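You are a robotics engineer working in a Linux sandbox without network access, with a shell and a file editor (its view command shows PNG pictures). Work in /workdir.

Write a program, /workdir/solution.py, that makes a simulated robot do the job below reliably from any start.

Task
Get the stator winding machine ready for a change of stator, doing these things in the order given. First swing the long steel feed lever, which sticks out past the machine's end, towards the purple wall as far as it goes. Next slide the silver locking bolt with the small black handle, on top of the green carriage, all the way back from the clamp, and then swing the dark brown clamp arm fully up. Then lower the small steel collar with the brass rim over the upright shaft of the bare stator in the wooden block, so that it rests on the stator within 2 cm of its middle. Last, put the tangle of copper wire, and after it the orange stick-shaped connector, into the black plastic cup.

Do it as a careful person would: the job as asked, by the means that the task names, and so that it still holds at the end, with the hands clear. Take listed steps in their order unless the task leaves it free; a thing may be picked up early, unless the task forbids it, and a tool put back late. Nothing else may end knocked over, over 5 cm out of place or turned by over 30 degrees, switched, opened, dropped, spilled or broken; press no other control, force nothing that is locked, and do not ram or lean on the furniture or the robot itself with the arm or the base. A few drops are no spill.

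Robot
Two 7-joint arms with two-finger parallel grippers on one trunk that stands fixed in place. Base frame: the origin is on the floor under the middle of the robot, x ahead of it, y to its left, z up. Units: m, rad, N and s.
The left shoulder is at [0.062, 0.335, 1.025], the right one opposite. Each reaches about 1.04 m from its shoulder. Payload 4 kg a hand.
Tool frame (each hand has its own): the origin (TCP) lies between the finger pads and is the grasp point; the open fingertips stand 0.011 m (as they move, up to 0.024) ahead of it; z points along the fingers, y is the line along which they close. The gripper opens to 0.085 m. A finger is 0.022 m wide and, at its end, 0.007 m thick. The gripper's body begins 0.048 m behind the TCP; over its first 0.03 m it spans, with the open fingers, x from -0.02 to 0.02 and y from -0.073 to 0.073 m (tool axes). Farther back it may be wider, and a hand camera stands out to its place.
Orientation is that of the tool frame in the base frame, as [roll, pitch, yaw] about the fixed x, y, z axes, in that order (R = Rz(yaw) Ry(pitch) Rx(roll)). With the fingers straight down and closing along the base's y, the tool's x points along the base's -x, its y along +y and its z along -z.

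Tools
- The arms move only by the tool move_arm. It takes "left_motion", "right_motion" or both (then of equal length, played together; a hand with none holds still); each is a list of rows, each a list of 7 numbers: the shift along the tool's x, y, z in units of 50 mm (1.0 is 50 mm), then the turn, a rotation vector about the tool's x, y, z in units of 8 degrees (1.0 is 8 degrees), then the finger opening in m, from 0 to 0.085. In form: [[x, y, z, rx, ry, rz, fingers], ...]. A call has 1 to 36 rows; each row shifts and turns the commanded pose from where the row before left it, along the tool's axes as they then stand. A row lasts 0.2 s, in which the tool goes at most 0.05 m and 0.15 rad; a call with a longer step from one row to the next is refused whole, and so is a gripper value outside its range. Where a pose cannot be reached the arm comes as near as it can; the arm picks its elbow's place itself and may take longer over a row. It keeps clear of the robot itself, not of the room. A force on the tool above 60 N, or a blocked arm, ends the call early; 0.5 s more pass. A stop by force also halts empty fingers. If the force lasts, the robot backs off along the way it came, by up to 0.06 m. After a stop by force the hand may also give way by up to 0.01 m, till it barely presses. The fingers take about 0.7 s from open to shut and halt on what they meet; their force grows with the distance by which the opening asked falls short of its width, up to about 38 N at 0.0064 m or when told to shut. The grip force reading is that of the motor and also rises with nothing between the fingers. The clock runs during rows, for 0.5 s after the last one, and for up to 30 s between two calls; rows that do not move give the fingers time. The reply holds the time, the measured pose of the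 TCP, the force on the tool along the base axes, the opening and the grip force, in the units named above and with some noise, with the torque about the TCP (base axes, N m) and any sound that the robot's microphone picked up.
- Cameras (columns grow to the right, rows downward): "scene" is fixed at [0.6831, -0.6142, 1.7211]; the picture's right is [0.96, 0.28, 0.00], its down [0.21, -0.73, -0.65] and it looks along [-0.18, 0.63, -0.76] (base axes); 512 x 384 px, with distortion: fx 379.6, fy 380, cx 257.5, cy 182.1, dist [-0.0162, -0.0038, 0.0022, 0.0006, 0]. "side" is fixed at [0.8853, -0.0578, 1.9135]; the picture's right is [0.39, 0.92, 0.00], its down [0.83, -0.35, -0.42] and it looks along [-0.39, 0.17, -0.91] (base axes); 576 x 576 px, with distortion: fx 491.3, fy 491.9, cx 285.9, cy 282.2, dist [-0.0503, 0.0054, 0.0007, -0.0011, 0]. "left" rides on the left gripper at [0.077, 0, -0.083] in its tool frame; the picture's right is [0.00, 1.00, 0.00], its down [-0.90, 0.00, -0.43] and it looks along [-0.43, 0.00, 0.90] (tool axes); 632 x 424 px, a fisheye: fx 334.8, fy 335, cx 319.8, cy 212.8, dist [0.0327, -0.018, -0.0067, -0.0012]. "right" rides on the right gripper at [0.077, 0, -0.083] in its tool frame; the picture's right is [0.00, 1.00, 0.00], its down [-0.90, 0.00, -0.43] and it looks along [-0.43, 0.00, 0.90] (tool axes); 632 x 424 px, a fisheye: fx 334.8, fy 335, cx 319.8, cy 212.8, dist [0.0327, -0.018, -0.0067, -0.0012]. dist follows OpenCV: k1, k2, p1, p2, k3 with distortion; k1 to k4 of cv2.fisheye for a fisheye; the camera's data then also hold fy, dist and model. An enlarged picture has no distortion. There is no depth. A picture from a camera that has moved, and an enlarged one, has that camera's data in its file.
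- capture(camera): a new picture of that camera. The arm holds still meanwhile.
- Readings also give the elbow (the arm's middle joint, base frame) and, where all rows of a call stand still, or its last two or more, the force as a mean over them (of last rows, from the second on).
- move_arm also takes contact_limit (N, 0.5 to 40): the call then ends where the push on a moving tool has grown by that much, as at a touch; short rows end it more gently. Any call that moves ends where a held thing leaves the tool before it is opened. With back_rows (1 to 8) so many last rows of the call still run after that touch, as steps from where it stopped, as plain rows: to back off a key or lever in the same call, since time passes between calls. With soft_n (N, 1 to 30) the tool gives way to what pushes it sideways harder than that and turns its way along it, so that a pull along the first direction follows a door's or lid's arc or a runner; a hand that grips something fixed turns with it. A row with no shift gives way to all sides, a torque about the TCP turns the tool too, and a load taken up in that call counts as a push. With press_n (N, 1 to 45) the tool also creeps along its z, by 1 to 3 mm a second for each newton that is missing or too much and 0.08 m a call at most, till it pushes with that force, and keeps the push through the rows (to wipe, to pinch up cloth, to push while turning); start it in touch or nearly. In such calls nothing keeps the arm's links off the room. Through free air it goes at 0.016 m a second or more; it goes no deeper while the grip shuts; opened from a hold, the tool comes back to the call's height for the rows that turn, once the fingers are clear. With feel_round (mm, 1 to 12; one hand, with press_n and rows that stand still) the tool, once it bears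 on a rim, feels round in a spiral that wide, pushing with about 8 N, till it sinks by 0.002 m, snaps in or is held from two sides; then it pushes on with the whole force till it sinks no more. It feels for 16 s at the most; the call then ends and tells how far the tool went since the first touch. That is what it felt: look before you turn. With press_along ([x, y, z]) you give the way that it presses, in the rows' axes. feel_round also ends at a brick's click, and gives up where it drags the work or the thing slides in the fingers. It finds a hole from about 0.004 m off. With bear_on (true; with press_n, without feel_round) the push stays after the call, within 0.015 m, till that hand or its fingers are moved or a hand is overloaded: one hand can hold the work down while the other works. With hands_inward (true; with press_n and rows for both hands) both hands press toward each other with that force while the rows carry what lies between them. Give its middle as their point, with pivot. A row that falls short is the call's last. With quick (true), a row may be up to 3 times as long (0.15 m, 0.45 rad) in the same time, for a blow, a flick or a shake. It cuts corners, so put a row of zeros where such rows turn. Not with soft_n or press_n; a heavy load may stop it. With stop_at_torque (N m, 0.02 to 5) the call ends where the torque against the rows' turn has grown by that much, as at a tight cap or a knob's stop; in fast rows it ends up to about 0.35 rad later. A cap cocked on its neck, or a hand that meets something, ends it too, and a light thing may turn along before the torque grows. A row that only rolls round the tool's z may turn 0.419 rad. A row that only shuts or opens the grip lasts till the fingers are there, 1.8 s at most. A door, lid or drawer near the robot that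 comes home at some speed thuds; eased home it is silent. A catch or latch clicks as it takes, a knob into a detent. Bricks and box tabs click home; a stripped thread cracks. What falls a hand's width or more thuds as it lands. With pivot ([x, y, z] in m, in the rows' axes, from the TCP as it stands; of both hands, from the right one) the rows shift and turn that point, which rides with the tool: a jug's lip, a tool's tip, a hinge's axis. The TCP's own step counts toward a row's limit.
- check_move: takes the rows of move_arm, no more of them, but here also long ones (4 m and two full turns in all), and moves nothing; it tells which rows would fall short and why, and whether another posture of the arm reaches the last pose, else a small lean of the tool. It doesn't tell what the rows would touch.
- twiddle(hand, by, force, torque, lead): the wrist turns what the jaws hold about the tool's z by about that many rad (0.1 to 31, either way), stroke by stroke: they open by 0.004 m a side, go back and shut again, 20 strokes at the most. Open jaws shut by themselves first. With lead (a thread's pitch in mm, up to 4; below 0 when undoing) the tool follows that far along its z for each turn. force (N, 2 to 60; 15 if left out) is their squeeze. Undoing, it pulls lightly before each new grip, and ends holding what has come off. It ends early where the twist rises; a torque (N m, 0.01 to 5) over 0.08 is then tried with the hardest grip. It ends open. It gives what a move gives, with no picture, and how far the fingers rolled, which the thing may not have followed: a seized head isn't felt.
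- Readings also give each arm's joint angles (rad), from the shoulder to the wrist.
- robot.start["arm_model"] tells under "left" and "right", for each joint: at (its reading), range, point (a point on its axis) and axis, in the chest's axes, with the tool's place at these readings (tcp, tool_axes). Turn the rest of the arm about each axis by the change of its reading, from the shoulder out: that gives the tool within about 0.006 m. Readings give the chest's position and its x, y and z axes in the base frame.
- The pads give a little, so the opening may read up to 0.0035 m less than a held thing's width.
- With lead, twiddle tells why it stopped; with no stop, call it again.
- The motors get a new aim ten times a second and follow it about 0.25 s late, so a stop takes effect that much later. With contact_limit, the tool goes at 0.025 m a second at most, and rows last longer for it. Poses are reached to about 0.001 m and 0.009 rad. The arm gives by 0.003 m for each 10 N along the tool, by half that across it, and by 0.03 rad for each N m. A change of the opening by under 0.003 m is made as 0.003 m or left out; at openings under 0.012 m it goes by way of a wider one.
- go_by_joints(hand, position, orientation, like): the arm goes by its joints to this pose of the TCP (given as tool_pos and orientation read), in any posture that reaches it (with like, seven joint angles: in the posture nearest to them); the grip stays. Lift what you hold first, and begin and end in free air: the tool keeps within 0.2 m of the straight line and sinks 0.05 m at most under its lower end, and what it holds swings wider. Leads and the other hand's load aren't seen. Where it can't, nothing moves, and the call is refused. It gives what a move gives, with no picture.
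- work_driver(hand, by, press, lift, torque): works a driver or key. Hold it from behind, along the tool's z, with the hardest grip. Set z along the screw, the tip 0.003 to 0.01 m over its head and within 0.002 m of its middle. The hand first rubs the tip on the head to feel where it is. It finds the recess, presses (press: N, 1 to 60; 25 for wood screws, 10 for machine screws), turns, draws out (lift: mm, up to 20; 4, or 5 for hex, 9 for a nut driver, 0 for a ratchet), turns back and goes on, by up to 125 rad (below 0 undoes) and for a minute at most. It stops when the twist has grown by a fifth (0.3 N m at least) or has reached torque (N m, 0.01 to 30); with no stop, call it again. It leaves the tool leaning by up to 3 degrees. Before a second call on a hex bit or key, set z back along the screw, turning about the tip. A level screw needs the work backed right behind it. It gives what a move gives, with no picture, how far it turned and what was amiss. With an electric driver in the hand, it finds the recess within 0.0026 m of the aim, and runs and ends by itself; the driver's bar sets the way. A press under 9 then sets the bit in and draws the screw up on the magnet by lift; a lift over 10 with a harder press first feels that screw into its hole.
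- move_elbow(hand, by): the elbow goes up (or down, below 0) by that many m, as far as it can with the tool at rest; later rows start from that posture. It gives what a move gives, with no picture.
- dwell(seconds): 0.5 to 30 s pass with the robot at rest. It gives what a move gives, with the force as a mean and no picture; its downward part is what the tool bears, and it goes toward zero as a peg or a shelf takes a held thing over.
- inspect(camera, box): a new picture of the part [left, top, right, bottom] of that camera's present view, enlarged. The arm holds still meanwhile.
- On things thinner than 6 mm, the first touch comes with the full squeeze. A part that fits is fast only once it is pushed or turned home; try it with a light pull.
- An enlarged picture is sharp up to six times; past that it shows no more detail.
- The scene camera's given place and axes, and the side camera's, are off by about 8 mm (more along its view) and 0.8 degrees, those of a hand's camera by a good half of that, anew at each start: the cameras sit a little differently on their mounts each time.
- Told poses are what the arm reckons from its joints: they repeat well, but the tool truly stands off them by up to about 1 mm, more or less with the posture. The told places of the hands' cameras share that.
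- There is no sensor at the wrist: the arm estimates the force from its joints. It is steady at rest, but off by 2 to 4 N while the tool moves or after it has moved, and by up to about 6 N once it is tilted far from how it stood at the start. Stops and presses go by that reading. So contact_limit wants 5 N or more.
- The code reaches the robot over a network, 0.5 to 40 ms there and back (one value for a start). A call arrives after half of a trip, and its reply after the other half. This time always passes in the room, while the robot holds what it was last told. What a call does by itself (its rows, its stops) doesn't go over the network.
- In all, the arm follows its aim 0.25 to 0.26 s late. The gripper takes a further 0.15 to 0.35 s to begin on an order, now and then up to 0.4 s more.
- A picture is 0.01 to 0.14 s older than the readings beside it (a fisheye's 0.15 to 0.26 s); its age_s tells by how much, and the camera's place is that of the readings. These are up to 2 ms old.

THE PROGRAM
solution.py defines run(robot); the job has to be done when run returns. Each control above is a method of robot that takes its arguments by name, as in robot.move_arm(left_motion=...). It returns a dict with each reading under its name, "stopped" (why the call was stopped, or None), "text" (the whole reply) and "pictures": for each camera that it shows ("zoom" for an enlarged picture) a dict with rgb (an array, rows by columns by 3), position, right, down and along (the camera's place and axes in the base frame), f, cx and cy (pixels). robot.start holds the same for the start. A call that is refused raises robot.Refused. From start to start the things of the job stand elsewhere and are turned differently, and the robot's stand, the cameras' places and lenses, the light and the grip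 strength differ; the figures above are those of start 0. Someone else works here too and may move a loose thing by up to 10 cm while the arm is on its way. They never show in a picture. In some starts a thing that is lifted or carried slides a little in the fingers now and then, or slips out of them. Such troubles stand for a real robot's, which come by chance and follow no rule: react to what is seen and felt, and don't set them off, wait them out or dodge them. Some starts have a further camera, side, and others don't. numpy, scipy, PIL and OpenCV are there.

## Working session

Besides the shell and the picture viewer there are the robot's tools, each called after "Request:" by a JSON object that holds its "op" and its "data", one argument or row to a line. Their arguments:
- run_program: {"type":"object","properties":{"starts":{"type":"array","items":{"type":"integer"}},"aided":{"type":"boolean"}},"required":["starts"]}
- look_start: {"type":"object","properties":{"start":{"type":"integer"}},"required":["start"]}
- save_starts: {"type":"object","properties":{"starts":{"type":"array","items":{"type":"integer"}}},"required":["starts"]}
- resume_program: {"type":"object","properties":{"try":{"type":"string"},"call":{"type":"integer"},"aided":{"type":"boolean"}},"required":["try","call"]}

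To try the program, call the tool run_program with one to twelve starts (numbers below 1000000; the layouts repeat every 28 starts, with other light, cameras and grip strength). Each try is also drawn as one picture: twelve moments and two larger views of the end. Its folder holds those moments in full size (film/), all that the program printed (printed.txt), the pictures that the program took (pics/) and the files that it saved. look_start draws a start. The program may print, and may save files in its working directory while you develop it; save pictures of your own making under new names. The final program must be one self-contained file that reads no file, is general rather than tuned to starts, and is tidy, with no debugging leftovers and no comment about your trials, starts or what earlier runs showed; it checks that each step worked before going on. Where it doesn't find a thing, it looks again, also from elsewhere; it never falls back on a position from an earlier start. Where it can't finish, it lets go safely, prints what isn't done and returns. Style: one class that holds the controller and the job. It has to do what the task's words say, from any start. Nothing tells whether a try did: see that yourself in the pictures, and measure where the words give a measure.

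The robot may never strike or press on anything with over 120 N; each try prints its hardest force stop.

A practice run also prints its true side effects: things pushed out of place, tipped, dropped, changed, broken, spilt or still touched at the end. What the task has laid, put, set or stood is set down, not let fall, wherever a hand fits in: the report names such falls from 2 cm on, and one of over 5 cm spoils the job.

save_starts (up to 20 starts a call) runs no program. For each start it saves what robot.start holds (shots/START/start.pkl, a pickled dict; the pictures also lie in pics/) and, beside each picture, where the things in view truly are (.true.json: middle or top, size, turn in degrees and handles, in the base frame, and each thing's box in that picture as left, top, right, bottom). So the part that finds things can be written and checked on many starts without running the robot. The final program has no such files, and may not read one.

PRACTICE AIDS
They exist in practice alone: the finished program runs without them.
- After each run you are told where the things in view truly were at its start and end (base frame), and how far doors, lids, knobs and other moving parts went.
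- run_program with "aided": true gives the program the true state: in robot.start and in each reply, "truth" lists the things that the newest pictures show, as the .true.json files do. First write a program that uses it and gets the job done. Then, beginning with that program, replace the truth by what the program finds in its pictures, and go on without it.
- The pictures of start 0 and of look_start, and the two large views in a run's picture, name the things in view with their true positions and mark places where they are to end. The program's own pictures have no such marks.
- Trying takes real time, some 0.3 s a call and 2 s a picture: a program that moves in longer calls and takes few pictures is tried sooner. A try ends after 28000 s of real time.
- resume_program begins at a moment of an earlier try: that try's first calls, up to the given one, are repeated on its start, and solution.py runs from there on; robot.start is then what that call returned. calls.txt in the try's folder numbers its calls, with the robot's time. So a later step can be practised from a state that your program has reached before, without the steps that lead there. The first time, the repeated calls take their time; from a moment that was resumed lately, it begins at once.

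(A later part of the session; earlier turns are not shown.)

```bash
cd /workdir && cat p_see.py p_init.py
```

```text
def view_of(picture, tool, opening):
    """A hand camera's picture with the camera's data, and the hand's pose and opening."""
    told = Rotation.from_matrix(np.array([picture[key] for key in ("right", "down", "along")]).T).as_matrix()
    return SimpleNamespace(rgb=picture["rgb"], told_axes=told, told_place=np.array(picture["position"]),
                           focal=np.array([picture["f"], picture["fy"]]), dist=np.array(picture["dist"]),
                           centre=np.array([picture["cx"], picture["cy"]]), tool=tool, opening=opening,
                           features=None, tints=None)


def seat_view(view, mount):
    """Place a view's camera, which sits on its mount with this shift and turn."""
    view.place = view.told_place + view.told_axes @ mount[:3]
    view.axes = view.told_axes @ turn(mount[3:])


def project(view, points):
    """The pixels at which a fisheye view shows points."""
    local = (points - view.place) @ view.axes
    out = np.hypot(local[..., :1], local[..., 1:2]) + 1e-9
    angle = np.minimum(np.arctan2(out, local[..., 2:]), 1.3)
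    return local[..., :2] / out * angle * np.polyval([*view.dist[::-1], 1], angle ** 2) * view.focal + view.centre


def sight_lines(view, pixels):
    """The directions (camera frame) in which a fisheye view sees pixels."""
    flat = (pixels - view.centre) / view.focal
    out = angle = np.linalg.norm(flat, axis=-1, keepdims=True)
    for _ in range(6):
        angle = out / np.polyval([*view.dist[::-1], 1], angle ** 2)
    return np.concatenate([unit(flat) * np.sin(angle), np.cos(angle)], -1)


def features_of(view):
    """A view's small SIFT features, as sight lines and descriptors."""
    if view.features is None:
        keys, marks = cv2.SIFT_create(1500, contrastThreshold=0.012).detectAndCompute(
            cv2.cvtColor(view.rgb, cv2.COLOR_RGB2GRAY), None)
        small = [k for k, key in enumerate(keys) if key.size < 10]
        pixels = np.array([keys[k].pt for k in small]).reshape(-1, 2) - 0.25
        marks = marks[small] if small else np.zeros((0, 128))
        view.features = sight_lines(view, pixels), np.sqrt(marks / marks.sum(1, keepdims=True))
    return view.features


def matches(first, second):
    """Pairs of sight lines along which two views see the same spots."""
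    (lines, marks), (other_lines, other_marks) = features_of(first), features_of(second)
    if min(len(lines), len(other_lines)) < 2:
        return lines[:0], lines[:0]
    likeness = marks @ other_marks.T
    planes = unit(np.cross(second.place - first.place, lines @ first.axes.T))
    likeness[np.abs(planes @ second.axes @ other_lines.T) > 0.05] = 0
    partner = likeness.argmax(1)
    runner_up, best = np.partition(likeness, -2, axis=1)[:, -2:].T
    good = (likeness.argmax(0)[partner] == np.arange(len(lines))) & (best > 0.88) & (1 - best < 0.64 * (1 - runner_up))
    return lines[good], other_lines[partner[good]]


def fit_mount(views, pairs):
    """Seat a camera's views with the shift and turn on its mount that make pairs of them agree, and return those."""
    def misses(mount):
        for view in views:
            seat_view(view, mount)
        errors = [np.zeros(0)]
        for first, second, lines, other_lines in pairs:
            base, rays, other_rays = second.place - first.place, lines @ first.axes.T, other_lines @ second.axes.T
            planes, other_planes = np.cross(base, rays), np.cross(base, other_rays)
            errors.append((planes * other_rays).sum(1) / np.sqrt((planes ** 2 + other_planes ** 2).sum(1)))
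        return np.concatenate(errors)

    mount = np.zeros(6)
    for scale in np.geomspace(0.012, 0.0018, 12):
        errors = misses(mount)
        slopes = np.array([(misses(mount + 1e-5 * step) - errors) / 1e-5 for step in np.eye(6)])
        weighted = slopes / (1 + (errors / scale) ** 2) / 0.003 ** 2
        mount -= np.linalg.solve(weighted @ slopes.T + np.diag(MOUNT_SPREAD ** -2),
                                 weighted @ errors + mount / MOUNT_SPREAD ** 2)
    misses(mount)
    return mount


def balanced_tints(rgb):
    """Two hues and the brightness (all logarithmic) of a picture, balanced on the machine's green."""
    shades = np.log(cv2.GaussianBlur(rgb.astype(np.float32), (0, 0), 0.6) + 8)
    tints = np.dstack([shades[..., :2] - shades[..., 1:], shades.max(2)])
    green = tints[tints[..., 1] - tints[..., 0] > 0.35]
    if len(green) > 5000:
        tints += MACHINE_GREEN - np.median(green, 0)
    return tints


def tints_at(view, pixels):
    """A view's tints at pixels; NaN where the hand is in the way."""
    if view.tints is None:
        view.tints = balanced_tints(view.rgb)
        balls = hand_balls(view.opening, 3)
        balls = balls[(balls[:, 2] > -0.085) & (balls[:, 3] < 0.022)]
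        middles = view.tool[:3] + balls[:, :3] @ axes_of(view.tool).T
        sizes = view.focal[0] * (balls[:, 3] + 0.001) / np.linalg.norm(middles - view.place, axis=1)
        for pixel, size in zip(project(view, middles), sizes):
            cv2.circle(view.tints, np.round(pixel).astype(int).tolist(), int(size) + 1, (np.nan,) * 3, -1)
    return cv2.remap(view.tints, pixels.astype(np.float32), None, cv2.INTER_LINEAR, borderValue=(np.nan,) * 3)


def likeness(tints, paint):
    """How much tints look like a paint, from 0 to 1."""
    middle, spread = np.array(PAINTS[paint], np.float32)
    return 1 / (1 + (((tints - middle) / spread) ** 2).sum(-1) ** 2)


def stroke(corners, count, tube=0.0):
    """Samples of an outline through corners: place, direction and the radius of a tube round it.
    Seen from the camera, the inside lies to the left."""
    corners = np.asarray(corners, float)
    spans = np.diff(corners, axis=0)
    places = corners[:-1, None] + ((np.arange(count) + 0.5) / count)[:, None] * spans[:, None]
    return np.column_stack([places.reshape(-1, 3), np.repeat(unit(spans), count, 0), np.full(len(spans) * count, tube)])


def rod(start, end, radius, count=8):
    return stroke([start, end, start], count, radius)


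def ring(middle, radius, count=24, tube=0.0):
    """Samples of a level circle; with a radius below zero its inside and outside change places."""
    angles = np.arange(count) * 2 * np.pi / count
    return np.column_stack([middle + radius * level(angles), level(angles + np.pi / 2), np.full(count, tube)])


def oval(length, width, height):
    return stroke(level(np.linspace(0, 2 * np.pi, 25)) * [length / 2, width / 2, 0] + height * UP, 1)


def slab(length, width, height, count, tube=0.0):
    """Samples of a level rectangle about the origin."""
    return stroke(np.array([[1, 1, 1], [-1, 1, 1], [-1, -1, 1], [1, -1, 1], [1, 1, 1]]) * [length / 2, width / 2, height],
                  count, tube)


def placed(shape, place, axes=np.eye(3)):
    """A shape, which is a list of strokes with their paints, turned and then shifted."""
    return [(inside, outside, np.column_stack([samples[:, :3] @ axes.T + place, samples[:, 3:6] @ axes.T, samples[:, 6]]))
            for inside, outside, samples in shape]


def contrasts(view, shape, places, axes, reach):
    """How well each sample of a shape stands out in a view, for several places and turns of it.
    The picture is probed up to reach pixels to both sides of the outline."""
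    samples = np.vstack([part[2] for part in shape])
    turned = np.swapaxes(axes, 1, 2)
    middles = places[:, None] + samples[:, :3] @ turned
    sights = middles - view.place
    outward = unit(np.cross(sights, samples[:, 3:6] @ turned))
    pixels = 1.2 + (reach - 1.2) * (np.arange(len(samples)) * 0.618 % 1)
    aside = np.linalg.norm(sights, axis=-1) / view.focal[0] * pixels
    tube = samples[:, 6]
    inner, outer = (tints_at(view, project(view, middles + offset[..., None] * outward))
                    for offset in (np.where(tube > 0, np.maximum(tube - aside, 0), -aside), tube + aside))
    ends = np.cumsum([len(part[2]) for part in shape])[:-1]
    values = []
    for (inside, outside, _), within, without in zip(shape, np.split(inner, ends, 1), np.split(outer, ends, 1)):
        if inside:
            values.append(likeness(within, inside) - likeness(without, inside))
        elif outside:
            values.append(likeness(without, outside) - likeness(within, outside))
        else:
            step = np.linalg.norm((within - without) * [2, 2, 1], axis=-1)
            values.append(step / (step + 0.35))
    return np.hstack(values)


def showing(views, shape, places, axes, reach):
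    """How well each view shows a shape, for several places and turns of it."""
    values = np.array([contrasts(view, shape, places, axes, reach) for view in views])
    return np.nansum(values, -1) / np.maximum(np.isfinite(values).sum(-1), 0.7 * values.shape[-1])


def better_half(values):
    """The mean over the better half of the views (two at least), as a thing may be hidden in the others."""
    return np.sort(values, 0)[-max(2, len(values) // 2):].mean(0)


def climb(score, start, steps, reaches):
    """Better a few numbers by a pattern search, with shorter steps as the probes' reach shrinks."""
    moves = grid(*[(0, -1, 1) if step else (0,) for step in steps]) * steps
    moves = moves[np.count_nonzero(moves, 1) <= 2]
    best = np.array(start, float)
    for stage, reach in enumerate(reaches):
        for _ in range(6):
            options = best + moves / 2 ** stage
            choice = np.argmax(score(options, reach))
            best = options[choice]
            if choice == 0:
                break
    return best


def lever_shape(angle):
    plate = np.column_stack([LEVER_PLATE, np.full(5, 0.0835)])
    bar = np.outer([0.09, 0.29], level(LEVER_IN)) + LEVER_HEIGHT * UP
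    return placed([(None, "green", np.vstack([stroke(plate[:3], 10), stroke(plate[3:], 10)])),
                   ("brown", None, np.vstack([ring([0, 0, 0.086], 0.0135, 16), ring([0.0355, 0.066, 0.086], 0.0085, 12)])),
                   (None, None, rod(*bar, 0.0105, 16))], 0, turn((angle - LEVER_IN) * UP))


def bed_shape():
    """The parts of the machine that don't move."""
    (front, _), (back, side) = BED
    screws = ((0.2408, 0.133, 0.024), (0.3305, 0.133, 0.024), (0.2405, 0.017, 0.024), (0.1085, 0.075, 0.08))
    return [("green", None, stroke([(0.4, side, 0), (front, side, 0), (front, back, 0)], 10)),
            (None, "green", np.vstack([rod((0.137, 0.075, 0.057), (0.165, 0.075, 0.057), 0.01, 6),
                                       rod((0.245, 0.2265, 0.033), (0.372, 0.2265, 0.033), 0.0042, 12),
                                       ring([0.32, 0.254, 0.011], 0.009, 10),
                                       *[ring(screw, 0.0033, 10) for screw in screws]]))]


def bolt_shape(slide):
    peg = BOLT_PEG - [slide, 0, 0]
    return [(None, None, np.vstack([rod(peg - 0.017 * UP, peg + 0.006 * UP, 0.005),
                                    rod(peg + [0, 0, -0.024], peg + [0.08, 0, -0.024], 0.0055)])),
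            ("black", None, rod(peg - 0.017 * UP, peg + 0.006 * UP, 0.0045))]


def clamp_shape(angle):
    knob = clamp_peg(angle)
    peg = rod(knob - [0, 0.028, 0], knob + [0, 0.009, 0], 0.0055)
    hinge = np.array([CLAMP_HINGE[0], 0.1085, CLAMP_HINGE[2]])
    return [(None, None, peg), ("black", None, peg), (None, "green", rod(hinge, hinge + knob - CLAMP_HINGE, 0.005))]


def collar_shape(outside):
    top, rim = (COLLAR_HEIGHT / 2 - 0.0004) * UP, (RIM_HEIGHT - COLLAR_HEIGHT / 2) * UP
    return [("brass", None, ring(rim, RIM_RADIUS, 32)), (None, outside, ring(rim, RIM_RADIUS + 0.0003, 32)),
            ("steel", None, np.vstack([ring(top, 0.0122, 32), ring(top, -0.008, 32)]))]


def fallen_collar_shape():
    rim = [ring((RIM_HEIGHT - COLLAR_HEIGHT) / 2 * UP, radius, 20, 0.0032) for radius in (0.0135, -0.0135)]
    body = rod(-0.003 * UP, COLLAR_HEIGHT / 2 * UP, COLLAR_RADIUS, 6)
    return placed([("brass", None, np.vstack(rim)), (None, None, body)], 0, turn([0, FALLEN_TILT, 0]))


def held_collar_shape():
    shape = collar_shape("brown")
    return shape + [(None, None, shape[-1][2])]


def shaft_shape():
    return [(None, None, np.vstack([ring(0 * UP, SHAFT_RADIUS), ring(0 * UP, 0.004)]))]


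def stator_shape():
    liners = (STATOR_FACE + 0.002) * UP
    return [("brown", None, ring(STATOR_FACE * UP, STATOR_RADIUS, 40)),
            ("white", None, np.vstack([ring(liners, 0.0538, 37), ring(liners, -0.0348, 37)])),
            *placed(shaft_shape(), SHAFT_TOP * UP)]


def stand_shape():
    edges = np.vstack([slab(*STAND_SIZE, 10), slab(*STAND_SIZE[:2], 0, 6)])
    return [(None, None, edges), (None, "green", edges)]


def cup_shape():
    rim = ring(CUP_HEIGHT * UP, CUP_RADIUS + 0.0007, 36)
    return [("black", None, rim), (None, "green", rim)]


def wire_shape():
    inner, outer = oval(0.0244, 0.0164, 0.002), oval(0.0296, 0.019, 0.0015)
    return placed([("copper", None, np.vstack([inner, outer])), (None, None, outer)], 0, turn(-0.4 * UP))


def connector_shape():
    ends = [stroke([[x, -y, 0], [x, y, 0]], 4) for x, y in ((0.0275, 0.005), (-0.0275, -0.005))]
    return [("orange", None, np.vstack([rod([-0.026, 0, 0], [0.026, 0, 0], 0.006, 12), *ends]))]


def tip_shape():
    tip = rod([-0.037, 0, 0], [-0.029, 0, 0], 0.0035, 6)
    return [("black", None, tip), (None, None, tip)]


def kind(shape, paint, paint_height, size, enough, middle=0.0, headings=(0,), detail=None, turns=(0,)):
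    """What is known of a loose thing: its outline, its paint and how high and how large that shows, the
    least fit that convinces, the height of its middle, the headings to try, and a detail that settles them."""
    return SimpleNamespace(shape=shape, paint=paint, paint_height=paint_height, size=size, enough=enough,
                           middle=middle, headings=np.radians(headings), detail=detail, turns=np.radians(turns))


KINDS = {
    "stator": kind(stator_shape(), "brown", STATOR_FACE, 0.04, 0.3, detail=stand_shape(), turns=range(180)),
    "cup": kind(cup_shape(), "black", 0.03, 0.025, 0.3),
    "collar": kind(collar_shape("green"), "brass", RIM_HEIGHT, 0.011, 0.35, COLLAR_HEIGHT / 2),
    "fallen collar": kind(fallen_collar_shape(), "brass", 0.02, 0.016, 0.3, 0.014, range(0, 360, 15)),
    "connector": kind(connector_shape(), "orange", CONNECTOR_RADIUS, 0.009, 0.48, CONNECTOR_RADIUS,
                      range(0, 180, 15), tip_shape(), (0, 180)),
    "wire": kind(wire_shape(), "copper", 0.007, 0.007, 0.44, WIRE_SIZE[2] / 2, range(0, 180, 20)),
}

# The machine's moving parts: the hand that works each, where to look, its outline, its settings and its far stop.
PARTS = {
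    "lever": SimpleNamespace(hand="right", spot=(-0.05, 0.02, 0.1), shape_at=lever_shape,
                             settings=np.radians(np.arange(140, 216, 0.5)), stop=LEVER_OUT, slack=0.03),
    "bolt": SimpleNamespace(hand="left", spot=(0.25, 0.12, 0.2), shape_at=bolt_shape,
                            settings=np.arange(-0.003, 0.06, 0.001), stop=BOLT_TRAVEL, slack=0.004),
    "clamp": SimpleNamespace(hand="left", spot=(0.28, 0.13, 0.21), shape_at=clamp_shape,
                             settings=np.radians(np.arange(4, 131, 1.5)), stop=CLAMP_UP, slack=0.11),
}


class StatorChange:
    """The robot's controller and the job."""

    def __init__(self, robot):
        self.robot = robot
        self.state = robot.start
        self.arms = {hand: self.read_arm(hand) for hand in HANDS}
        self.aim = {hand: self.measured(hand) for hand in HANDS}
        self.grip = dict.fromkeys(HANDS, FULL_OPEN)
        self.mount = {hand: np.zeros(6) for hand in HANDS}
        self.albums = {hand: ([], []) for hand in HANDS}
        self.survey_views = []
        self.machine = SimpleNamespace(origin=None, axes=None, lever=LEVER_IN, bolt=0.0, clamp=CLAMP_DOWN)
        self.things = {}
        self.lost_at = {}
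        self.shunned = []
        self.held = None

    def read_arm(self, hand):
        model = self.state["arm_model"][hand]
        joints = np.array(model["point"])
        upper, fore, wrist = np.linalg.norm(np.diff([*joints[1::2], model["tcp"]], axis=0), axis=1)
        return SimpleNamespace(shoulder=joints[1] + self.state["chest position"], upper=upper, fore=fore,
                               wrist=wrist, bend_limit=model["range"][5][1])
```

```bash
cd /workdir && cat p_plan.py
```

```text
    # ----- The model of the workplace -----

    def to_base(self, points):
        return np.asarray(points, float) @ self.machine.axes.T + self.machine.origin

    def to_machine(self, points):
        return (points - self.machine.origin) @ self.machine.axes

    def moving_rods(self):
        """The lever, the bolt and the clamp as they stand now, as rods in the machine frame."""
        way = level(self.machine.lever)
        peg = BOLT_PEG - [self.machine.bolt, 0, 0]
        knob = clamp_peg(self.machine.clamp)
        hinge = np.array([CLAMP_HINGE[0], BOLT_PEG[1], CLAMP_HINGE[2]])
        return {"lever": [(0.06 * way + LEVER_HEIGHT * UP, LEVER_LENGTH * way + LEVER_HEIGHT * UP, LEVER_WIDTH / 2)],
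                "bolt": [(peg - 0.015 * UP, peg + 0.006 * UP, 0.005),
                         (peg + [0, 0, -0.024], peg + [0.08, 0, -0.024], 0.007)],
                "clamp": [(knob - [0, 0.03, 0], knob, PEG_WIDTH / 2),
                          (hinge, hinge + 1.15 * (knob - CLAMP_HINGE), 0.009)]}

    def free_space(self, points, spare=(), sink=0.0):
        """How far points (base frame) are from everything known, but for the things to spare.
        The bed is taken to lie lower by sink."""
        shape, points = points.shape[:-1], np.asfortranarray(points.reshape(-1, 3), np.float32)
        local = seen_from(points, self.machine.origin, bearing(self.machine.axes[:, 0]))
        gaps = [block_distance(local, bounds) for bounds in FIXED_BLOCKS]
        gaps += [rod_distance(local, *rod) for rod in FIXED_RODS]
        gaps.append(plate_distance(seen_from(local, 0, self.machine.lever - LEVER_IN), LEVER_PLATE, (0.068, 0.089)))
        gaps += [rod_distance(local, *rod) for name, rods in self.moving_rods().items()
                 if name not in spare for rod in rods]
        gaps.append(block_distance(local, BED + ((-BED_HEIGHT, 0.0),)) + np.broadcast_to(sink, shape).ravel())
        if "stator" not in self.things:
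            gaps.append(block_distance(local, ((-0.32, 0.45), (-0.25, 0.35), (0.0, SHAFT_TOP + 0.015))))
        for name, thing in self.things.items():
            if name in spare:
                continue
            if name == "stator":
                half = STAND_SIZE / 2
                gaps.append(block_distance(seen_from(points, thing.place + half[2] * UP, thing.heading), zip(-half, half)))
                gaps.append(drum_distance(points, thing.place + STAND_SIZE[2] * UP,
                                          STATOR_FACE + 0.004 - STAND_SIZE[2], (STATOR_RADIUS,) * 2))
                gaps.append(drum_distance(points, thing.place, SHAFT_TOP, (SHAFT_RADIUS,) * 2))
            elif name == "cup":
                gaps.append(drum_distance(points, thing.place, CUP_HEIGHT, (CUP_FOOT_RADIUS, CUP_RADIUS - 0.001), 0.002))
            elif name == "collar":
                gaps.append(drum_distance(points, thing.place - COLLAR_HEIGHT / 2 * UP, COLLAR_HEIGHT,
                                          (RIM_RADIUS, COLLAR_RADIUS)))
        return functools.reduce(np.minimum, gaps).reshape(shape)

    def edge_margin(self, points):
        """How far points lie within the outline of the bed."""
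        return -block_distance(self.to_machine(points)[..., :2], BED)

    def clearance(self, poses, opening, spare=(), load=None):
        """The least gap between the hand (and its load, as balls) and its surroundings at poses."""
        balls = HAND_BALLS[np.round(1000 * np.broadcast_to(opening, len(poses))).astype(int)]
        may_touch = balls[..., 3] < 0.005
        if load is not None:
            balls = np.hstack([balls, np.tile(load, (len(poses), 1, 1))])
            may_touch = np.pad(may_touch, ((0, 0), (0, len(load))), constant_values=True)
        points = poses[:, None, :3] + balls[..., :3] @ np.swapaxes(axes_of(poses), 1, 2)
        return (self.free_space(points, spare, ROOMY * may_touch) - balls[..., 3]).min(-1)

    def in_sight(self, cameras, points):
        """Whether nothing known hides points from cameras (cameras by points)."""
        probes = points[:, None] + unit(cameras[:, None] - points)[:, :, None] * np.geomspace(0.022, 0.22, 11)[:, None]
        return (self.free_space(probes) > 0.002).all(-1)

    def reach(self, hand, poses):
        """What the arm has to spare at poses, in metres; below zero they are out of its reach."""
        arm = self.arms[hand]
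        along = axes_of(poses)[..., 2]
        span = poses[..., :3] - arm.wrist * along - arm.shoulder
        length, out = np.linalg.norm(span, axis=-1), np.linalg.norm(span[..., :2], axis=-1)
        bend = np.arccos(np.clip((length ** 2 + arm.fore ** 2 - arm.upper ** 2) / (2 * length * arm.fore), -1, 1))
        slope = np.arctan2(span[..., 2], out) - bend
        forearm = level(bearing(span)) * np.cos(slope)[..., None] + np.sin(slope)[..., None] * UP
        wrist_bend = np.arccos(np.clip((forearm * along).sum(-1), -1, 1))
        roll = np.abs(poses[..., 5] - bearing(span))
        across = -np.sign(arm.shoulder[1]) * bearing(span)
        return np.min([arm.upper + arm.fore - 0.008 - length, 0.15 * (length - 0.29), 0.07 * (1.3 - across),
                       0.25 * (arm.bend_limit - 0.04 - wrist_bend), 0.07 * (wrist_bend - 0.15), 0.1 * (2.5 - roll),
                       out - arm.fore * np.cos(slope) - 0.04], 0)

    def route(self, hand, goal, opening, spare=(), load=None):
        """A short path with good clearance from where the hand is to a goal."""
        start, shoulder = self.aim[hand], self.arms[hand].shoulder
        ends = np.array([start, goal])
        inward = -level(bearing(ends[:, :3] - shoulder))
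        aside = level(bearing(goal - start) + np.pi / 2)
        options = [[start, goal]]
        for height, pull, swerve in grid((0.0, 0.13, 0.17, 0.22, 0.27, 0.32), (0, 0.05, 0.12), (0, -0.08, 0.08)):
            rise = np.maximum(self.machine.origin[2] + height - ends[:, 2:3], 0)
            first, last = shifted(ends, rise * UP + pull * inward)
            options.append([start, first, shifted((first + last) / 2, swerve * aside), last, goal])
        options.sort(key=lambda stops: np.linalg.norm(np.diff(stops, axis=0)[:, :3], axis=1).sum())
        at_ends = self.clearance(ends, opening, spare, load) - 0.002
        stretch = min(0.0, self.reach(hand, ends).min()) - 0.002
        best, best_lack = None, np.inf
        for stops in options:
            path = between(stops)
            if self.reach(hand, path).min() < stretch:
                continue
            from_ends = np.linalg.norm(path[:, None, :3] - ends[:, :3], axis=-1)
            wanted = np.minimum(0.025, (at_ends + 0.2 * from_ends).min(1))
            gaps = self.clearance(path, opening, spare, load)
            lack = (wanted - gaps).max()
            if lack <= 0:
                return stops[1:]
            if lack < best_lack and gaps.min() > min(0.004, at_ends.min()):
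                best, best_lack = stops[1:], lack
        return best

    def choose(self, hand, build, bounds, name, load=None, shut=None):
        """The cheapest way for a hand that deals with a thing. From numbers within bounds, build makes ways
        (rows of poses), their costs and their openings; want of reach and of clearance costs more.
        With shut, the fingers also need room to shut that far at the first pose."""
        def judge(numbers, bars):
            ways, costs, openings = build(*numbers.T)
            reach, gaps = self.reach(hand, ways).min(1), np.full(len(ways), ROOMY)
            costs = (costs + 0.15 * want(reach, 0.025) + want(reach, 0.002)
                     + 0.0004 * np.abs(ways[:, 0, 5] - bearing(ways[:, 0, :3] - self.arms[hand].shoulder)))
            checks = [(poses, openings) for poses in np.swapaxes(ways, 0, 1)]
            for poses, widths in checks + ([(ways[:, 0], np.full(len(ways), shut))] if shut else []):
                alive = costs + cramp(gaps) < bars
                if alive.any():
                    gaps[alive] = np.minimum(gaps[alive], self.clearance(poses[alive], widths[alive], (name,), load))
            return costs + cramp(gaps), ways, openings, gaps, reach

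        best = evolve(lambda numbers, bars: judge(numbers, bars)[0], bounds)
        cost, way, opening, gap, reach = (values[0] for values in judge(best[None], np.inf))
        if gap < -0.001 or reach < 0:
            return None
        return SimpleNamespace(hand=hand, way=way, opening=opening, cost=cost, gap=gap, numbers=best)

    def body_of(self, name):
        """A small loose thing as three balls (base frame): x, y, z and radius."""
        thing = self.things[name]
        body = BODIES[thing.kind]
        way = level(thing.heading) if body.length else UP
        return np.column_stack([thing.place + np.outer(body.balls, way), np.full(3, body.radius)])

    def scrape(self, name, shifts):
        """The cost of a small loose thing's coming nearer to other things or to the edge of the bed,
        along rows of shifts from its place."""
        body = self.body_of(name)
        room = (self.free_space(body[:, :3] + shifts[..., None, :], (name,), 1.0) - body[:, 3]).min(-1)
        margin = self.edge_margin(self.things[name].place + shifts)
        risk = want(room, 0.005) + want(margin, 0.018) + 0.25 * want(margin, 0.035)
        return risk.max(1) - risk[:, 0]

    def grips_on(self, name, side, askew, tilt, floor, ahead):
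        """The poses of grips on a small loose thing, and how wide it is in them."""
        thing = self.things[name]
        body, middle = BODIES[thing.kind], KINDS[thing.kind].middle
        facing = np.floor(side * body.sides) * 2 * np.pi / body.sides
        if body.length:
            width = body.width * np.abs(np.cos(facing + askew)) + body.length * np.abs(np.sin(facing + askew))
        else:
            width, facing, askew = np.full(len(side), body.width), facing + askew, 0
        axes = leaning(thing.heading + facing + askew, tilt)
        spots = thing.place - middle * UP + ahead[:, None] * level(thing.heading + facing)
        return pose_of(spots + pad_stance(axes, body.width, floor, 2 * middle), axes), width

    def plan_grasp(self, hand, name, courses=(0, 0), lengths=(0, 0)):
        """The best way for a hand to take a thing: poses from the grip back to free air.
        With bounds for a pull, the thing is taken to be drawn over the bed first."""
        body = BODIES[self.things[name].kind]
        leeway = np.ptp(body.grip[2:], axis=1)

        def build(course, length, side, askew, tilt, floor, ahead, play, *retreat):
            pull, (poses, width) = length[:, None] * level(course), self.grips_on(name, side, askew, tilt, floor, ahead)
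            poses = shifted(poses, pull)
            shifts, oddness = retreating(poses[:, 5], tilt, *retreat)
            journey = np.hstack([pull[:, None] * np.linspace(0, 0.8, 5)[:, None], pull[:, None] + shifts])
            costs = (0.005 * np.abs(tilt - body.tilt) + 0.4 * (width - body.width) + 0.6 * want(play, 0.011)
                     + 0.004 * (floor - body.grip[2][0]) / leeway[0] + 0.008 * np.abs(ahead) / max(leeway[1], 0.012)
                     + 0.04 * length + oddness + 2 * self.scrape(name, journey) + 0.006 * repeats(poses, self.shunned))
            return shifted(poses[:, None], shifts), costs, width + play

        plan = self.choose(hand, build, [courses, lengths, (0, 1), *body.grip, PLAY_BOUNDS, *RETREAT_BOUNDS],
                           name, shut=body.width)
        if plan:
            plan.act, plan.pull = "lift", plan.numbers[1] * level(plan.numbers[0])
        return plan

    def plan_slide(self, hand, name, pull):
        """The best way to pinch a thing and slide it by a shift, or by part of it: poses from the pinch back
        to free air. The wire would squirt out of a poor pinch, so the shut fingers bear on it instead."""
        body, far, pinching = BODIES[self.things[name].kind], np.linalg.norm(pull), name != "wire"

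        def build(length, course, side, askew, tilt, floor, ahead, play, *retreat):
            pulls = (length[:, None] * level(course))[:, None] * np.linspace(0, 1, 4)[:, None]
            poses, width = self.grips_on(name, side, askew, tilt, floor, ahead)
            shifts, oddness = retreating(poses[:, 5], tilt, *retreat)
            costs = (0.12 * np.linalg.norm(pull - pulls[:, -1], axis=1) + 2 * self.scrape(name, pulls)
                     + 0.001 * np.abs(tilt) + 0.1 * (width - body.width) + 0.3 * floor + 0.4 * want(play, 0.011)
                     + 0.1 * np.abs(ahead) + oddness / 2 + 0.006 * repeats(poses, self.shunned))
            return shifted(poses[:, None], np.hstack([shifts, pulls[:, 1:-1], pulls[:, -1:] + shifts])), costs, pinching * (width + play)

        plan = self.choose(hand, build, [(min(far, 0.015), far), bearing(pull) + np.array([-0.8, 0.8]), (0, 1),
                                         *body.pinch, PLAY_BOUNDS, *RETREAT_BOUNDS], name, shut=pinching * body.width)
        if plan:
            plan.act, plan.way, plan.pull = "slide", plan.way[:5], plan.numbers[0] * level(plan.numbers[1])
        return plan

    def plan_push(self, hand, name, pull):
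        """The best way to push a thing by a shift, or by part of it: poses from the end of the push back to free air."""
        thing, body, course, far = self.things[name], self.body_of(name), unit(pull), np.linalg.norm(pull)
        behind = (body[:, 3] - (body[:, :3] - thing.place) @ course).max() + RUN_UP
        spot = thing.place - behind * course - KINDS[thing.kind].middle * UP

        def build(length, heading, tilt, spin, opening, *retreat):
            axes, opening = leaning(heading, tilt, spin), np.maximum(opening, 0)
            stance, spread = pushing_stance(axes, opening, course)
            poses, (shifts, oddness) = pose_of(spot + stance, axes), retreating(heading, tilt, *retreat)
            pulls = np.outer(length, np.linspace(0, 1, 4))[..., None] * course
            brush = want(rod_distance(spot + shifts[:, 1:], *body[::2, :3], body[0, 3]), 0.006).sum(1)
            costs = (0.25 * (far - length) + 2 * self.scrape(name, pulls) + 0.001 * tilt + 0.03 * opening + oddness / 2
                     + 2 * brush + want(spread, 0.005) + want(0.009, spread) + 0.006 * repeats(poses, self.shunned))
            return shifted(poses[:, None], np.hstack([pulls[:, :0:-1] + RUN_UP * course, shifts])), costs, opening

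        plan = self.choose(hand, build, [(min(far, 0.015), far), (-4, 4), (0, 1.45), (-1.9, 1.9), (-0.03, 0.08),
                                         *RETREAT_BOUNDS], name)
        if plan:
            plan.act, plan.pull = "push", plan.numbers[0] * course
        return plan

    def hold_on(self, name, hand, pose, width):
        """How a thing lies in a hand that grips it at a pose: its middle and its balls in the tool frame,
        and the tool's axes with which it is the right way up."""
        thing, axes, balls = self.things[name], axes_of(pose), self.body_of(name)
        balls[:, :3] = (balls[:, :3] - pose[:3]) @ axes * [1, 0, 1]
        righting = turn(FALLEN_TILT * (thing.kind == "fallen collar") * axes[:, 1])
        return SimpleNamespace(name=name, kind=thing.kind, hand=hand, width=width, axes=righting @ axes, balls=balls,
                               centre=(thing.place - pose[:3]) @ axes * [1, 0, 1])

    def plan_pick(self, name):
        """The best grip of either hand that also serves to deliver a thing; or a slide that leads to a better one."""
        plans = [plan for plan in (self.plan_grasp(hand, name) for hand in HANDS) if plan]
        deliver = self.plan_seat if name == "collar" else self.plan_drop
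        for plan in plans:
            delivery = deliver(self.hold_on(name, plan.hand, plan.way[0], BODIES[name].width))
            plan.cost += 0.5 * delivery.cost if delivery else 0.05
        if not plans or cheapest(plans).cost > 0.012:
            grasps = [cheapest(self.plan_grasp(hand, name, courses, (0.01, 0.11)) for hand in HANDS)
                      for courses in np.radians([(0, 120), (120, 240), (240, 360)])]
            for grasp in sorted(filter(None, grasps), key=lambda grasp: grasp.cost):
                if not plans or grasp.cost + 0.008 < cheapest(plans).cost:
                    for slide in filter(None, (self.plan_slide(hand, name, grasp.pull) for hand in HANDS)):
                        slide.cost += grasp.cost + 0.004
                        plans.append(slide)
        return cheapest(plans)

    def plan_take(self, name):
        """The best next move towards having a thing in hand. Where the fingers hardly get round it, that is a push."""
        plans, thing = [self.plan_pick(name)], self.things[name]
        if not plans[0] or plans[0].cost > 0.035:
            for course in level(thing.heading + np.arange(4) * np.pi / 2):
                push = cheapest(self.plan_push(hand, name, 0.05 * course) for hand in HANDS)
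                if push:
                    self.things[name] = SimpleNamespace(kind=thing.kind, place=thing.place + push.pull, heading=thing.heading)
                    then, self.things[name] = self.plan_pick(name), thing
                    push.cost = 0.3 * push.cost + 0.005 + (then.cost if then else np.inf)
                    plans.append(then and push)
        return cheapest(plans)

    def plan_seat(self, held):
        """The best way to bring the held collar down the shaft: poses from its seat to over the shaft,
        and two from which the camera sees the shaft's top ahead of the collar."""
        back = 0.02 + 0.035 * np.arccos(-held.axes[2, 2])

        def build(yaw):
            axes = turn(yaw[:, None] * UP) @ held.axes
            seats = pose_of(self.things["stator"].place + (HUB_TOP + COLLAR_HEIGHT / 2) * UP - axes @ held.centre, axes)
            ways = shifted(seats[:, None], np.outer([0, 0.03, 0.06] + 3 * [SHAFT_TOP - HUB_TOP + 0.02], UP))
            ways[:, 4:, :3] += np.array([[-back, 0.028], [-back, -0.028]]) @ np.stack([level(seats[:, 5]), axes[..., 1]], 1)
            return ways, np.zeros(len(yaw)), np.full(len(yaw), 0.04)

        return self.choose(held.hand, build, [(-4, 4)], held.name)

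    def plan_drop(self, held):
        """The best way to lay the held thing in the cup: poses from the cup's floor to over its rim."""
        cup, across = self.things["cup"].place, held.axes[:, 1]
        balls = np.vstack([held.balls, hand_balls(held.width + 0.01)[:12]])
        filling = WIRE_SIZE[2] * (held.name == "connector")

        def build(yaw, pitch, roll, x, y, over):
            axes = (turn(yaw[:, None] * UP) @ turn(pitch[:, None] * across)
                    @ turn(roll[:, None] * np.cross(UP, across)) @ held.axes)
            lowest = ((balls[:, :3] @ np.swapaxes(axes, 1, 2))[..., 2] - balls[:, 3]).min(1)
            middle = axes @ held.balls[1, :3]
            places = cup + np.column_stack([x - middle[:, 0], y - middle[:, 1], CUP_FLOOR + filling + over - lowest])
            costs = 0.2 * (over + middle[:, 2] - lowest - held.balls[1, 3]) + 0.06 * np.hypot(x, y)
            return (shifted(pose_of(places, axes)[:, None], np.outer([0, 0.02, 0.045, 0.07], UP)),
                    costs + 0.001 * (np.abs(roll) + np.abs(pitch)), np.full(len(yaw), held.width + 0.01))

        return self.choose(held.hand, build, [(-4, 4), (-1.1, 1.1), (-0.3, 0.3), (-0.012, 0.012), (-0.012, 0.012),
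                                              (0.002, 0.02)], held.name, held.balls)
```

```bash
cd /workdir && cat p_move.py p_find.py
```

```text
    # ----- Moving -----

    def measured(self, hand):
        axes = Rotation.from_euler("xyz", self.state[f"{hand}_orientation"]).as_matrix()
        pose = pose_of(np.array(self.state[f"{hand}_tool_pos"]), axes)
        out = bearing(pose[:3] - self.arms[hand].shoulder)
        pose[5] = out + wrap(pose[5] - out)
        return pose

    def move(self, hand, stops, step=0.035, pushing=False, **options):
        """Take a hand through poses, and tell whether nothing stopped it. With pushing, the next
        move starts from the pose asked for and not from the one reached."""
        path = between([self.aim[hand], *stops], step, 0.44 if options.get("quick") else 0.1)
        axes = axes_of(path)
        shifts = np.einsum("ni,nij->nj", np.diff(path[:, :3], axis=0), axes[:-1])
        turns = Rotation.from_matrix(np.swapaxes(axes[:-1], 1, 2) @ axes[1:]).as_rotvec()
        rows = np.column_stack([shifts / ROW_SHIFT, turns / ROW_TURN, np.full(len(shifts), self.grip[hand])])
        for part in np.array_split(rows, -(-len(rows) // MOST_ROWS)):
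            self.state = self.robot.move_arm(**{f"{hand}_motion": part.tolist()}, **options)
            if self.state["stopped"]:
                break
        reached = self.measured(hand)
        arrived = not self.state["stopped"] and (pushing or np.linalg.norm((reached - path[-1]) * POSE_WEIGHTS) < 0.008)
        self.aim[hand] = path[-1] if pushing and arrived else reached
        return arrived

    def change_posture(self, hand, goal, posture):
        """Take a hand to a pose by its joints, with the arm as near to a posture as may be."""
        try:
            self.state = self.robot.go_by_joints(
                hand=hand, position=goal[:3].tolist(), like=posture,
                orientation=Rotation.from_matrix(axes_of(goal)).as_euler("xyz").tolist())
        except self.robot.Refused:
            return False
        self.aim[hand] = self.measured(hand)
        return not self.state["stopped"]

    def fingers(self, hand, opening):
        """Set the fingers and tell the opening that they come to."""
        self.grip[hand] = float(np.clip(opening, 0, FULL_OPEN))
        self.state = self.robot.move_arm(**{f"{hand}_motion": [[0] * 6 + [self.grip[hand]]] * 3})
        return self.state[f"{hand}_opening"]

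    def bulk(self, hand):
        """A hand's opening, and its load as balls."""
        return (self.held.width, self.held.balls) if self.held and self.held.hand == hand else (self.grip[hand], None)

    def travel(self, hand, goal, spare=()):
        """Take a hand to a pose through free air."""
        opening, load = self.bulk(hand)
        stops = self.route(hand, goal, opening, spare, load)
        return stops is not None and self.move(hand, stops, step=0.035 if load is None else 0.025)

    def back_out(self, hand, way):
        """Take a hand from somewhere on a way to its last pose."""
        gaps = [rod_distance(self.aim[hand][:3], *leg, 0) for leg in zip(way[:, :3], way[1:, :3])]
        self.move(hand, way[np.argmin(gaps) + 1:], step=0.015)

    def rest_pose(self, hand):
        """A pose high up and as far to the side as the room allows."""
        shoulder = self.arms[hand].shoulder
        outward = np.sign(shoulder[1]) * np.radians(np.arange(20, -21, -5))
        poses = pose_of(shoulder + 0.45 * level(outward) + 0.18 * UP, leaning(outward, 0.15))
        return poses[np.argmax(np.minimum(self.clearance(poses, FULL_OPEN), 0.07))]

    def wound_up(self, hand):
        """Whether an arm's wrist has come near to its limits, or has gone over to its other side."""
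        twist, bend, roll = self.state[f"{hand}_joint angles"][4:]
        return abs(twist) > 2.2 or bend < 0.1 or abs(roll) > 2.9

    def rest(self, hand):
        """Take a hand out of the way, and give its arm the usual posture."""
        goal = self.rest_pose(hand)
        if np.linalg.norm(self.aim[hand][:3] - goal[:3]) > 0.01:
            self.travel(hand, goal)
        if self.wound_up(hand) and self.clearance(self.aim[hand][None], FULL_OPEN)[0] > 0.03:
            self.change_posture(hand, goal, ELBOW_UP)

    def get_ready(self, hand):
        """Take the other hand out of this one's way, and unwind this one."""
        self.rest(HANDS[1 - HANDS.index(hand)])
        if self.wound_up(hand):
            self.rest(hand)

    # ----- Looking -----

    def view_in(self, reply, hand):
        view = view_of(reply["pictures"][hand], self.measured(hand), self.state[f"{hand}_opening"])
        seat_view(view, self.mount[hand])
        return view

    def snap(self, hand):
        """A settled picture from a hand's camera."""
        self.state = self.robot.dwell(seconds=0.5)
        return self.view_in(self.robot.capture(camera=hand), hand)

    def vantages(self, hand, target, count, distances, spread):
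        """Well spread poses from which a hand's camera has a clear sight of a point or, with a spread,
        of all the places that far around it."""
        out = bearing(target - self.arms[hand].shoulder)
        swing, tilts = (75, (10, 30, 50, 65, 80)) if spread else (45, (10, 25, 40, 55))
        heading, tilt, spin, distance = grid(out + np.radians(np.arange(-swing, swing + 1, 15)), np.radians(tilts),
                                             np.radians([-50, 0, 50]), distances).T
        axes = leaning(heading, tilt, spin)
        poses = pose_of(target - distance[:, None] * (axes @ CLEAR_SIGHT) - axes @ CAMERA_PLACE, axes)
        poses = poses[self.reach(hand, poses) > 0.01]
        poses = poses[self.clearance(poses, self.grip[hand]) > 0.03]
        if not len(poses):
            return []
        cameras = poses[:, :3] + axes_of(poses) @ CAMERA_PLACE
        places = target + spread * grid(np.linspace(-1, 1, 7), np.linspace(-1, 1, 7), (0,)) if spread else target[None]
        sights = self.in_sight(cameras, places)
        marks = np.column_stack([unit(cameras - target), 0.5 * poses[:, 5]])
        cost = 2 * np.linalg.norm(cameras - target, axis=1)
        wanted = 1.0 * (self.edge_margin(places) > 0)
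        liking, chosen = -np.linalg.norm(marks - marks.mean(0), axis=1), []
        while len(chosen) < count:
            news = sights @ wanted
            chosen.append(np.argmax(liking - cost + 2 * news / (news.max() + 1e-9)))
            wanted[sights[chosen[-1]]] *= 0.3
            cost[chosen[-1]] = np.inf
            liking = np.linalg.norm(marks[:, None] - marks[chosen], axis=-1).min(1)
        return min(itertools.permutations(poses[np.unique(chosen)]),
                   key=lambda way: np.linalg.norm(np.diff([self.aim[hand], *way], axis=0) * POSE_WEIGHTS, axis=1).sum())

    def look(self, hand, target, count, distances=(0.3, 0.36, 0.42), spread=0.0):
        """Pictures of a point from several sides."""
        self.get_ready(hand)
        poses = self.vantages(hand, target, count, distances, spread)
        return [self.snap(hand) for pose in poses if self.travel(hand, pose)] or [self.snap(hand)]

    # ----- Finding -----

    def set_machine(self, x, y, heading):
        self.machine.origin, self.machine.axes = np.array([x, y, BED_HEIGHT]), turn(heading * UP)

    def guess_machine(self, views):
        """Place the machine roughly, by its green outline; tells how much of the green that explains."""
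        pixels = grid(np.arange(10, 630, 14), np.arange(10, 420, 14))
        votes = np.hstack([likeness(tints_at(view, pixels[None])[0], "green") - 0.4 for view in views])
        rays = np.vstack([sight_lines(view, pixels) @ view.axes.T for view in views])
        eyes = np.repeat([view.place for view in views], len(pixels), 0)
        eyes, rays, votes = (array[np.isfinite(votes)][::-(-len(views) // 2)] for array in (eyes, rays, votes))
        body = np.array([(BED[0][0], 1.2), BED[1], (-BED_HEIGHT, 0.0)]).T

        def score(options, _=None):
            axes = turn(options[:, 2:] * UP)
            starts = (eyes - (options * [1, 1, 0] + BED_HEIGHT * UP)[:, None]) @ axes
            cuts = (body[:, None, None] - starts) / (rays @ axes)
            return (np.maximum(cuts.min(0).max(-1), 0) < cuts.max(0).min(-1)) @ votes

        options = grid(np.arange(0.3, 1.1, 0.15), np.arange(-0.6, 0.7, 0.15), np.radians(np.arange(-90, 91, 15)))
        options = np.array([climb(score, start, (0.08, 0.08, 0.15), range(5))
                            for start in options[np.argsort(-score(options))[:4]]])
        self.set_machine(*options[np.argmax(score(options))])
        return score(options).max() / (np.maximum(votes, 0).sum() + 50)

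    def fit_machine(self, views, shape, span):
        """Place the machine so that a shape (machine frame) fits the views; tells how well it does."""
        def score(options, reach):
            return showing(views, shape, options * [1, 1, 0] + BED_HEIGHT * UP,
                           turn(options[:, 2:] * UP), reach).mean(0)

        steps = np.array([0.008, 0.008, 0.025])
        options = [*self.machine.origin[:2], bearing(self.machine.axes[:, 0])] + grid(*[range(-span, span + 1)] * 3) * steps
        best = climb(score, options[np.argmax(score(options, 10))], steps / 2, (6, 3, 2, 1.2, 1.2))
        self.set_machine(*best)
        return score(best[None], 1.2)[0]

    def calibrate(self, hand, views):
        """Add views to those that tell how a hand's camera sits, place them all anew, and return the new ones."""
        album, pairs = self.albums[hand]
        for view in views:
            pairs += [(other, view, *matches(other, view)) for other in album
                      if np.linalg.norm(other.place - view.place) > 0.02]
            album.append(view)
        self.mount[hand] = fit_mount(album, pairs)
        return views

    def survey(self):
        """Find the machine, calibrate the hand cameras on it, and find what lies on it."""
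        overview = [view for hand in HANDS for view in self.calibrate(hand, [self.view_in(self.state, hand)])]
        for heading in (None, 0.0, 0.6, -0.6):
            for hand in HANDS if heading is not None else ():
                self.move(hand, [pose_of(self.arms[hand].shoulder + [0.35, 0, 0.3], leaning(heading, 0.6))])
                overview.append(self.snap(hand))
            if self.guess_machine(overview) < 0.35:
                continue
            for hand in HANDS:
                self.change_posture(hand, self.rest_pose(hand), ELBOW_UP) or self.rest(hand)
            for hand, spot in zip(HANDS, ((0.14, 0.16, 0.04), (-0.02, 0.07, 0.1))):
                self.survey_views += self.calibrate(hand, self.look(hand, self.to_base(spot), 5))
            if self.fit_machine(self.survey_views, bed_shape() + lever_shape(LEVER_IN), 3) > 0.25:
                break
            self.rest("right")
        else:
            raise RuntimeError("the machine can't be made out")
        self.machine.lever = self.read_part(self.survey_views, "lever")[0]
        self.take_stock(THINGS[:2])

    def take_stock(self, names):
        """Place the machine and some loose things by the survey's views, as the cameras are now known to sit."""
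        self.fit_machine(self.survey_views, bed_shape() + lever_shape(self.read_part(self.survey_views, "lever")[0]), 1)
        for name in names:
            self.find(self.survey_views, name, (0.0,))
        for name in THINGS[:2]:
            self.whereabouts(name)

    def read_part(self, views, name):
        """The setting at which a moving part of the machine shows best, and how well it shows."""
        part = PARTS[name]
        scores = [showing(views, part.shape_at(setting), self.machine.origin[None], self.machine.axes[None], 3).mean()
                  for setting in part.settings]
        return part.settings[np.argmax(scores)], max(scores)

    def look_at_part(self, name):
        """Look how a moving part of the machine stands, and return the pictures."""
        part, views = PARTS[name], []
        for distances in ((0.22, 0.26), (0.3, 0.34), (0.18, 0.2)):
            views += self.calibrate(part.hand, self.look(part.hand, self.to_base(part.spot), 2, distances))
            setting, quality = self.read_part(views, name)
            if quality > 0.22:
                break
        setattr(self.machine, name, setting)
        return views

    def fit_thing(self, views, kind, near, span):
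        """The best fit of a kind of loose thing within some span of a place, at the height of that place."""
        known = KINDS[kind]
        clear = list(itertools.compress(views, self.in_sight(np.array([view.place for view in views]), near[None])[:, 0]))
        views = clear if len(clear) > 1 else views

        def score(options, reach, shape=known.shape):
            return better_half(showing(views, shape, options[:, :3], turn(options[:, 3:] * UP), reach))

        step = 0.002 + 0.1 * known.size
        offsets = np.arange(-(span // step), span // step + 1) * step
        options = grid(near[0] + offsets, near[1] + offsets, near[2:], known.headings)
        coarse = step * views[0].focal[0] / np.mean([np.linalg.norm(view.place - near) for view in views]) + 2
        steps = np.array([step / 2, step / 2, 0, 0.12 * (len(known.headings) > 1)])
        best = climb(score, options[np.argmax(score(options, coarse))], steps, (0.7 * coarse, 3, 2, 2))
        options = best + known.turns[:, None] * [0, 0, 0, 1]
        heading = options[np.argmax(score(options, 2, known.detail)), 3] if known.detail else best[3]
        return SimpleNamespace(kind=kind, place=best[:3], heading=heading,
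                               quality=score(best[None], 0.5 * coarse)[0] / known.enough)

    def paint_spots(self, views, kind, support, count):
        """Places over the bed, at the level of a support, where the views agree on a thing's paint."""
        known, step = KINDS[kind], 0.003
        u, v = np.meshgrid(*[np.arange(low - 0.02, high + 0.02, step) for low, high in BED])
        points = self.to_base(np.stack([u, v, np.full_like(u, support + known.paint_height)], -1))
        paints = np.nan_to_num([likeness(tints_at(view, project(view, points)), known.paint) for view in views])
        paint = (paints.mean(0) + better_half(paints)) / 2
        blobs = ndimage.gaussian_filter(paint, known.size / step) - ndimage.gaussian_filter(paint, 2 * known.size / step)
        peaks = blobs == ndimage.maximum_filter(blobs, 5)
        return points[peaks][np.argsort(-blobs[peaks])[:count]] + (known.middle - known.paint_height) * UP

    def find(self, views, name, supports):
        """Find a loose thing anywhere over the bed, at the level of one of some supports; tells whether it did."""
        fits = [self.fit_thing(views, kind, spot, 0.8 * KINDS[kind].size)
                for kind in KINDS if kind.endswith(name) for support in supports
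                for spot in self.paint_spots(views, kind, support, 8 if name in BODIES else 3)]
        fits = [fit for fit in fits if self.convinces(name, fit)]
        if fits:
            self.things[name] = max(fits, key=lambda fit: fit.quality)
        return bool(fits)

    def convinces(self, name, fit):
        """Whether a fit is good enough, something would bear the thing there, and nothing else be there."""
        if name not in BODIES:
            return fit.quality > 1
        if self.in_cup(fit.place):
            return fit.quality > 0.8
        others = [thing.place for other, thing in self.things.items() if other != name and other in BODIES]
        room, drop = self.free_space(fit.place - np.outer([0, KINDS[fit.kind].middle], UP), (name,))
        return (fit.quality > 1 and room > -0.003 and drop < 0.006
                and all(np.linalg.norm(fit.place - other) > 0.024 for other in others))

    def in_cup(self, place):
        cup = self.things.get("cup")
        return bool(cup and np.linalg.norm((place - cup.place)[:2]) < CUP_FOOT_RADIUS
                    and place[2] < cup.place[2] + CUP_HEIGHT)

    def search(self, views, name):
        """Find a loose thing in views, on the bed or else on something; tells whether it did."""
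        return self.find(views, name, (0.0,)) or name in BODIES and self.find(views, name, OFF_THE_BED)

    def whereabouts(self, name):
        """A loose thing's place and heading. If they aren't known it is looked for, first where it last was,
        and a small thing is then looked at closely."""
        spots = [self.to_base(spot) for spot in ((0.17, 0.17, 0.02), (-0.03, 0.09, 0.02), (0.2, -0.03, 0.02))]
        if name in self.lost_at:
            spots.insert(0, self.lost_at[name] * [1, 1, 0] + (BED_HEIGHT + 0.012) * UP)
        views = []
        for spot, hand in itertools.product(spots, HANDS):
            if name not in self.things:
                views = views[-4:] + self.look(hand, spot, 4, (0.25, 0.32), spread=0.09)
                if self.search(views, name) and name in BODIES:
                    self.search(self.look(hand, self.things.pop(name).place, 3, (0.2, 0.25), spread=0.015) + views, name)
        if name not in self.things:
            raise RuntimeError(f"the {name} can't be found")
        return self.things[name]

    def forget(self, name):
        self.lost_at[name] = self.things.pop(name).place

    def confirm(self, view, name):
        """Bring a loose thing's place up to date from one picture, or forget it if it isn't there."""
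        fit = self.fit_thing([view], self.things[name].kind, self.things[name].place, 0.012)
        if fit.quality < 0.75:
            self.forget(name)
            return False
        if name == "connector" and np.cos(fit.heading - self.things[name].heading) < 0:
            fit.heading += np.pi
        self.things[name] = fit
        return True

    def fit_rings(self, views, shape, near, steps):
        """The place near another at which a small round shape fits views best, and how well it does."""
        def score(options, reach):
            return showing(views, shape, options, np.tile(np.eye(3), (len(options), 1, 1)), reach).mean(0)

        options = near + grid(*[range(-4, 5) if step else (0,) for step in steps]) * [0.0015, 0.0015, 0.003]
        best = climb(score, options[np.argmax(score(options, 5))], steps, (3, 2, 1.2, 1.2))
        return best, score(best[None], 2)[0]
```

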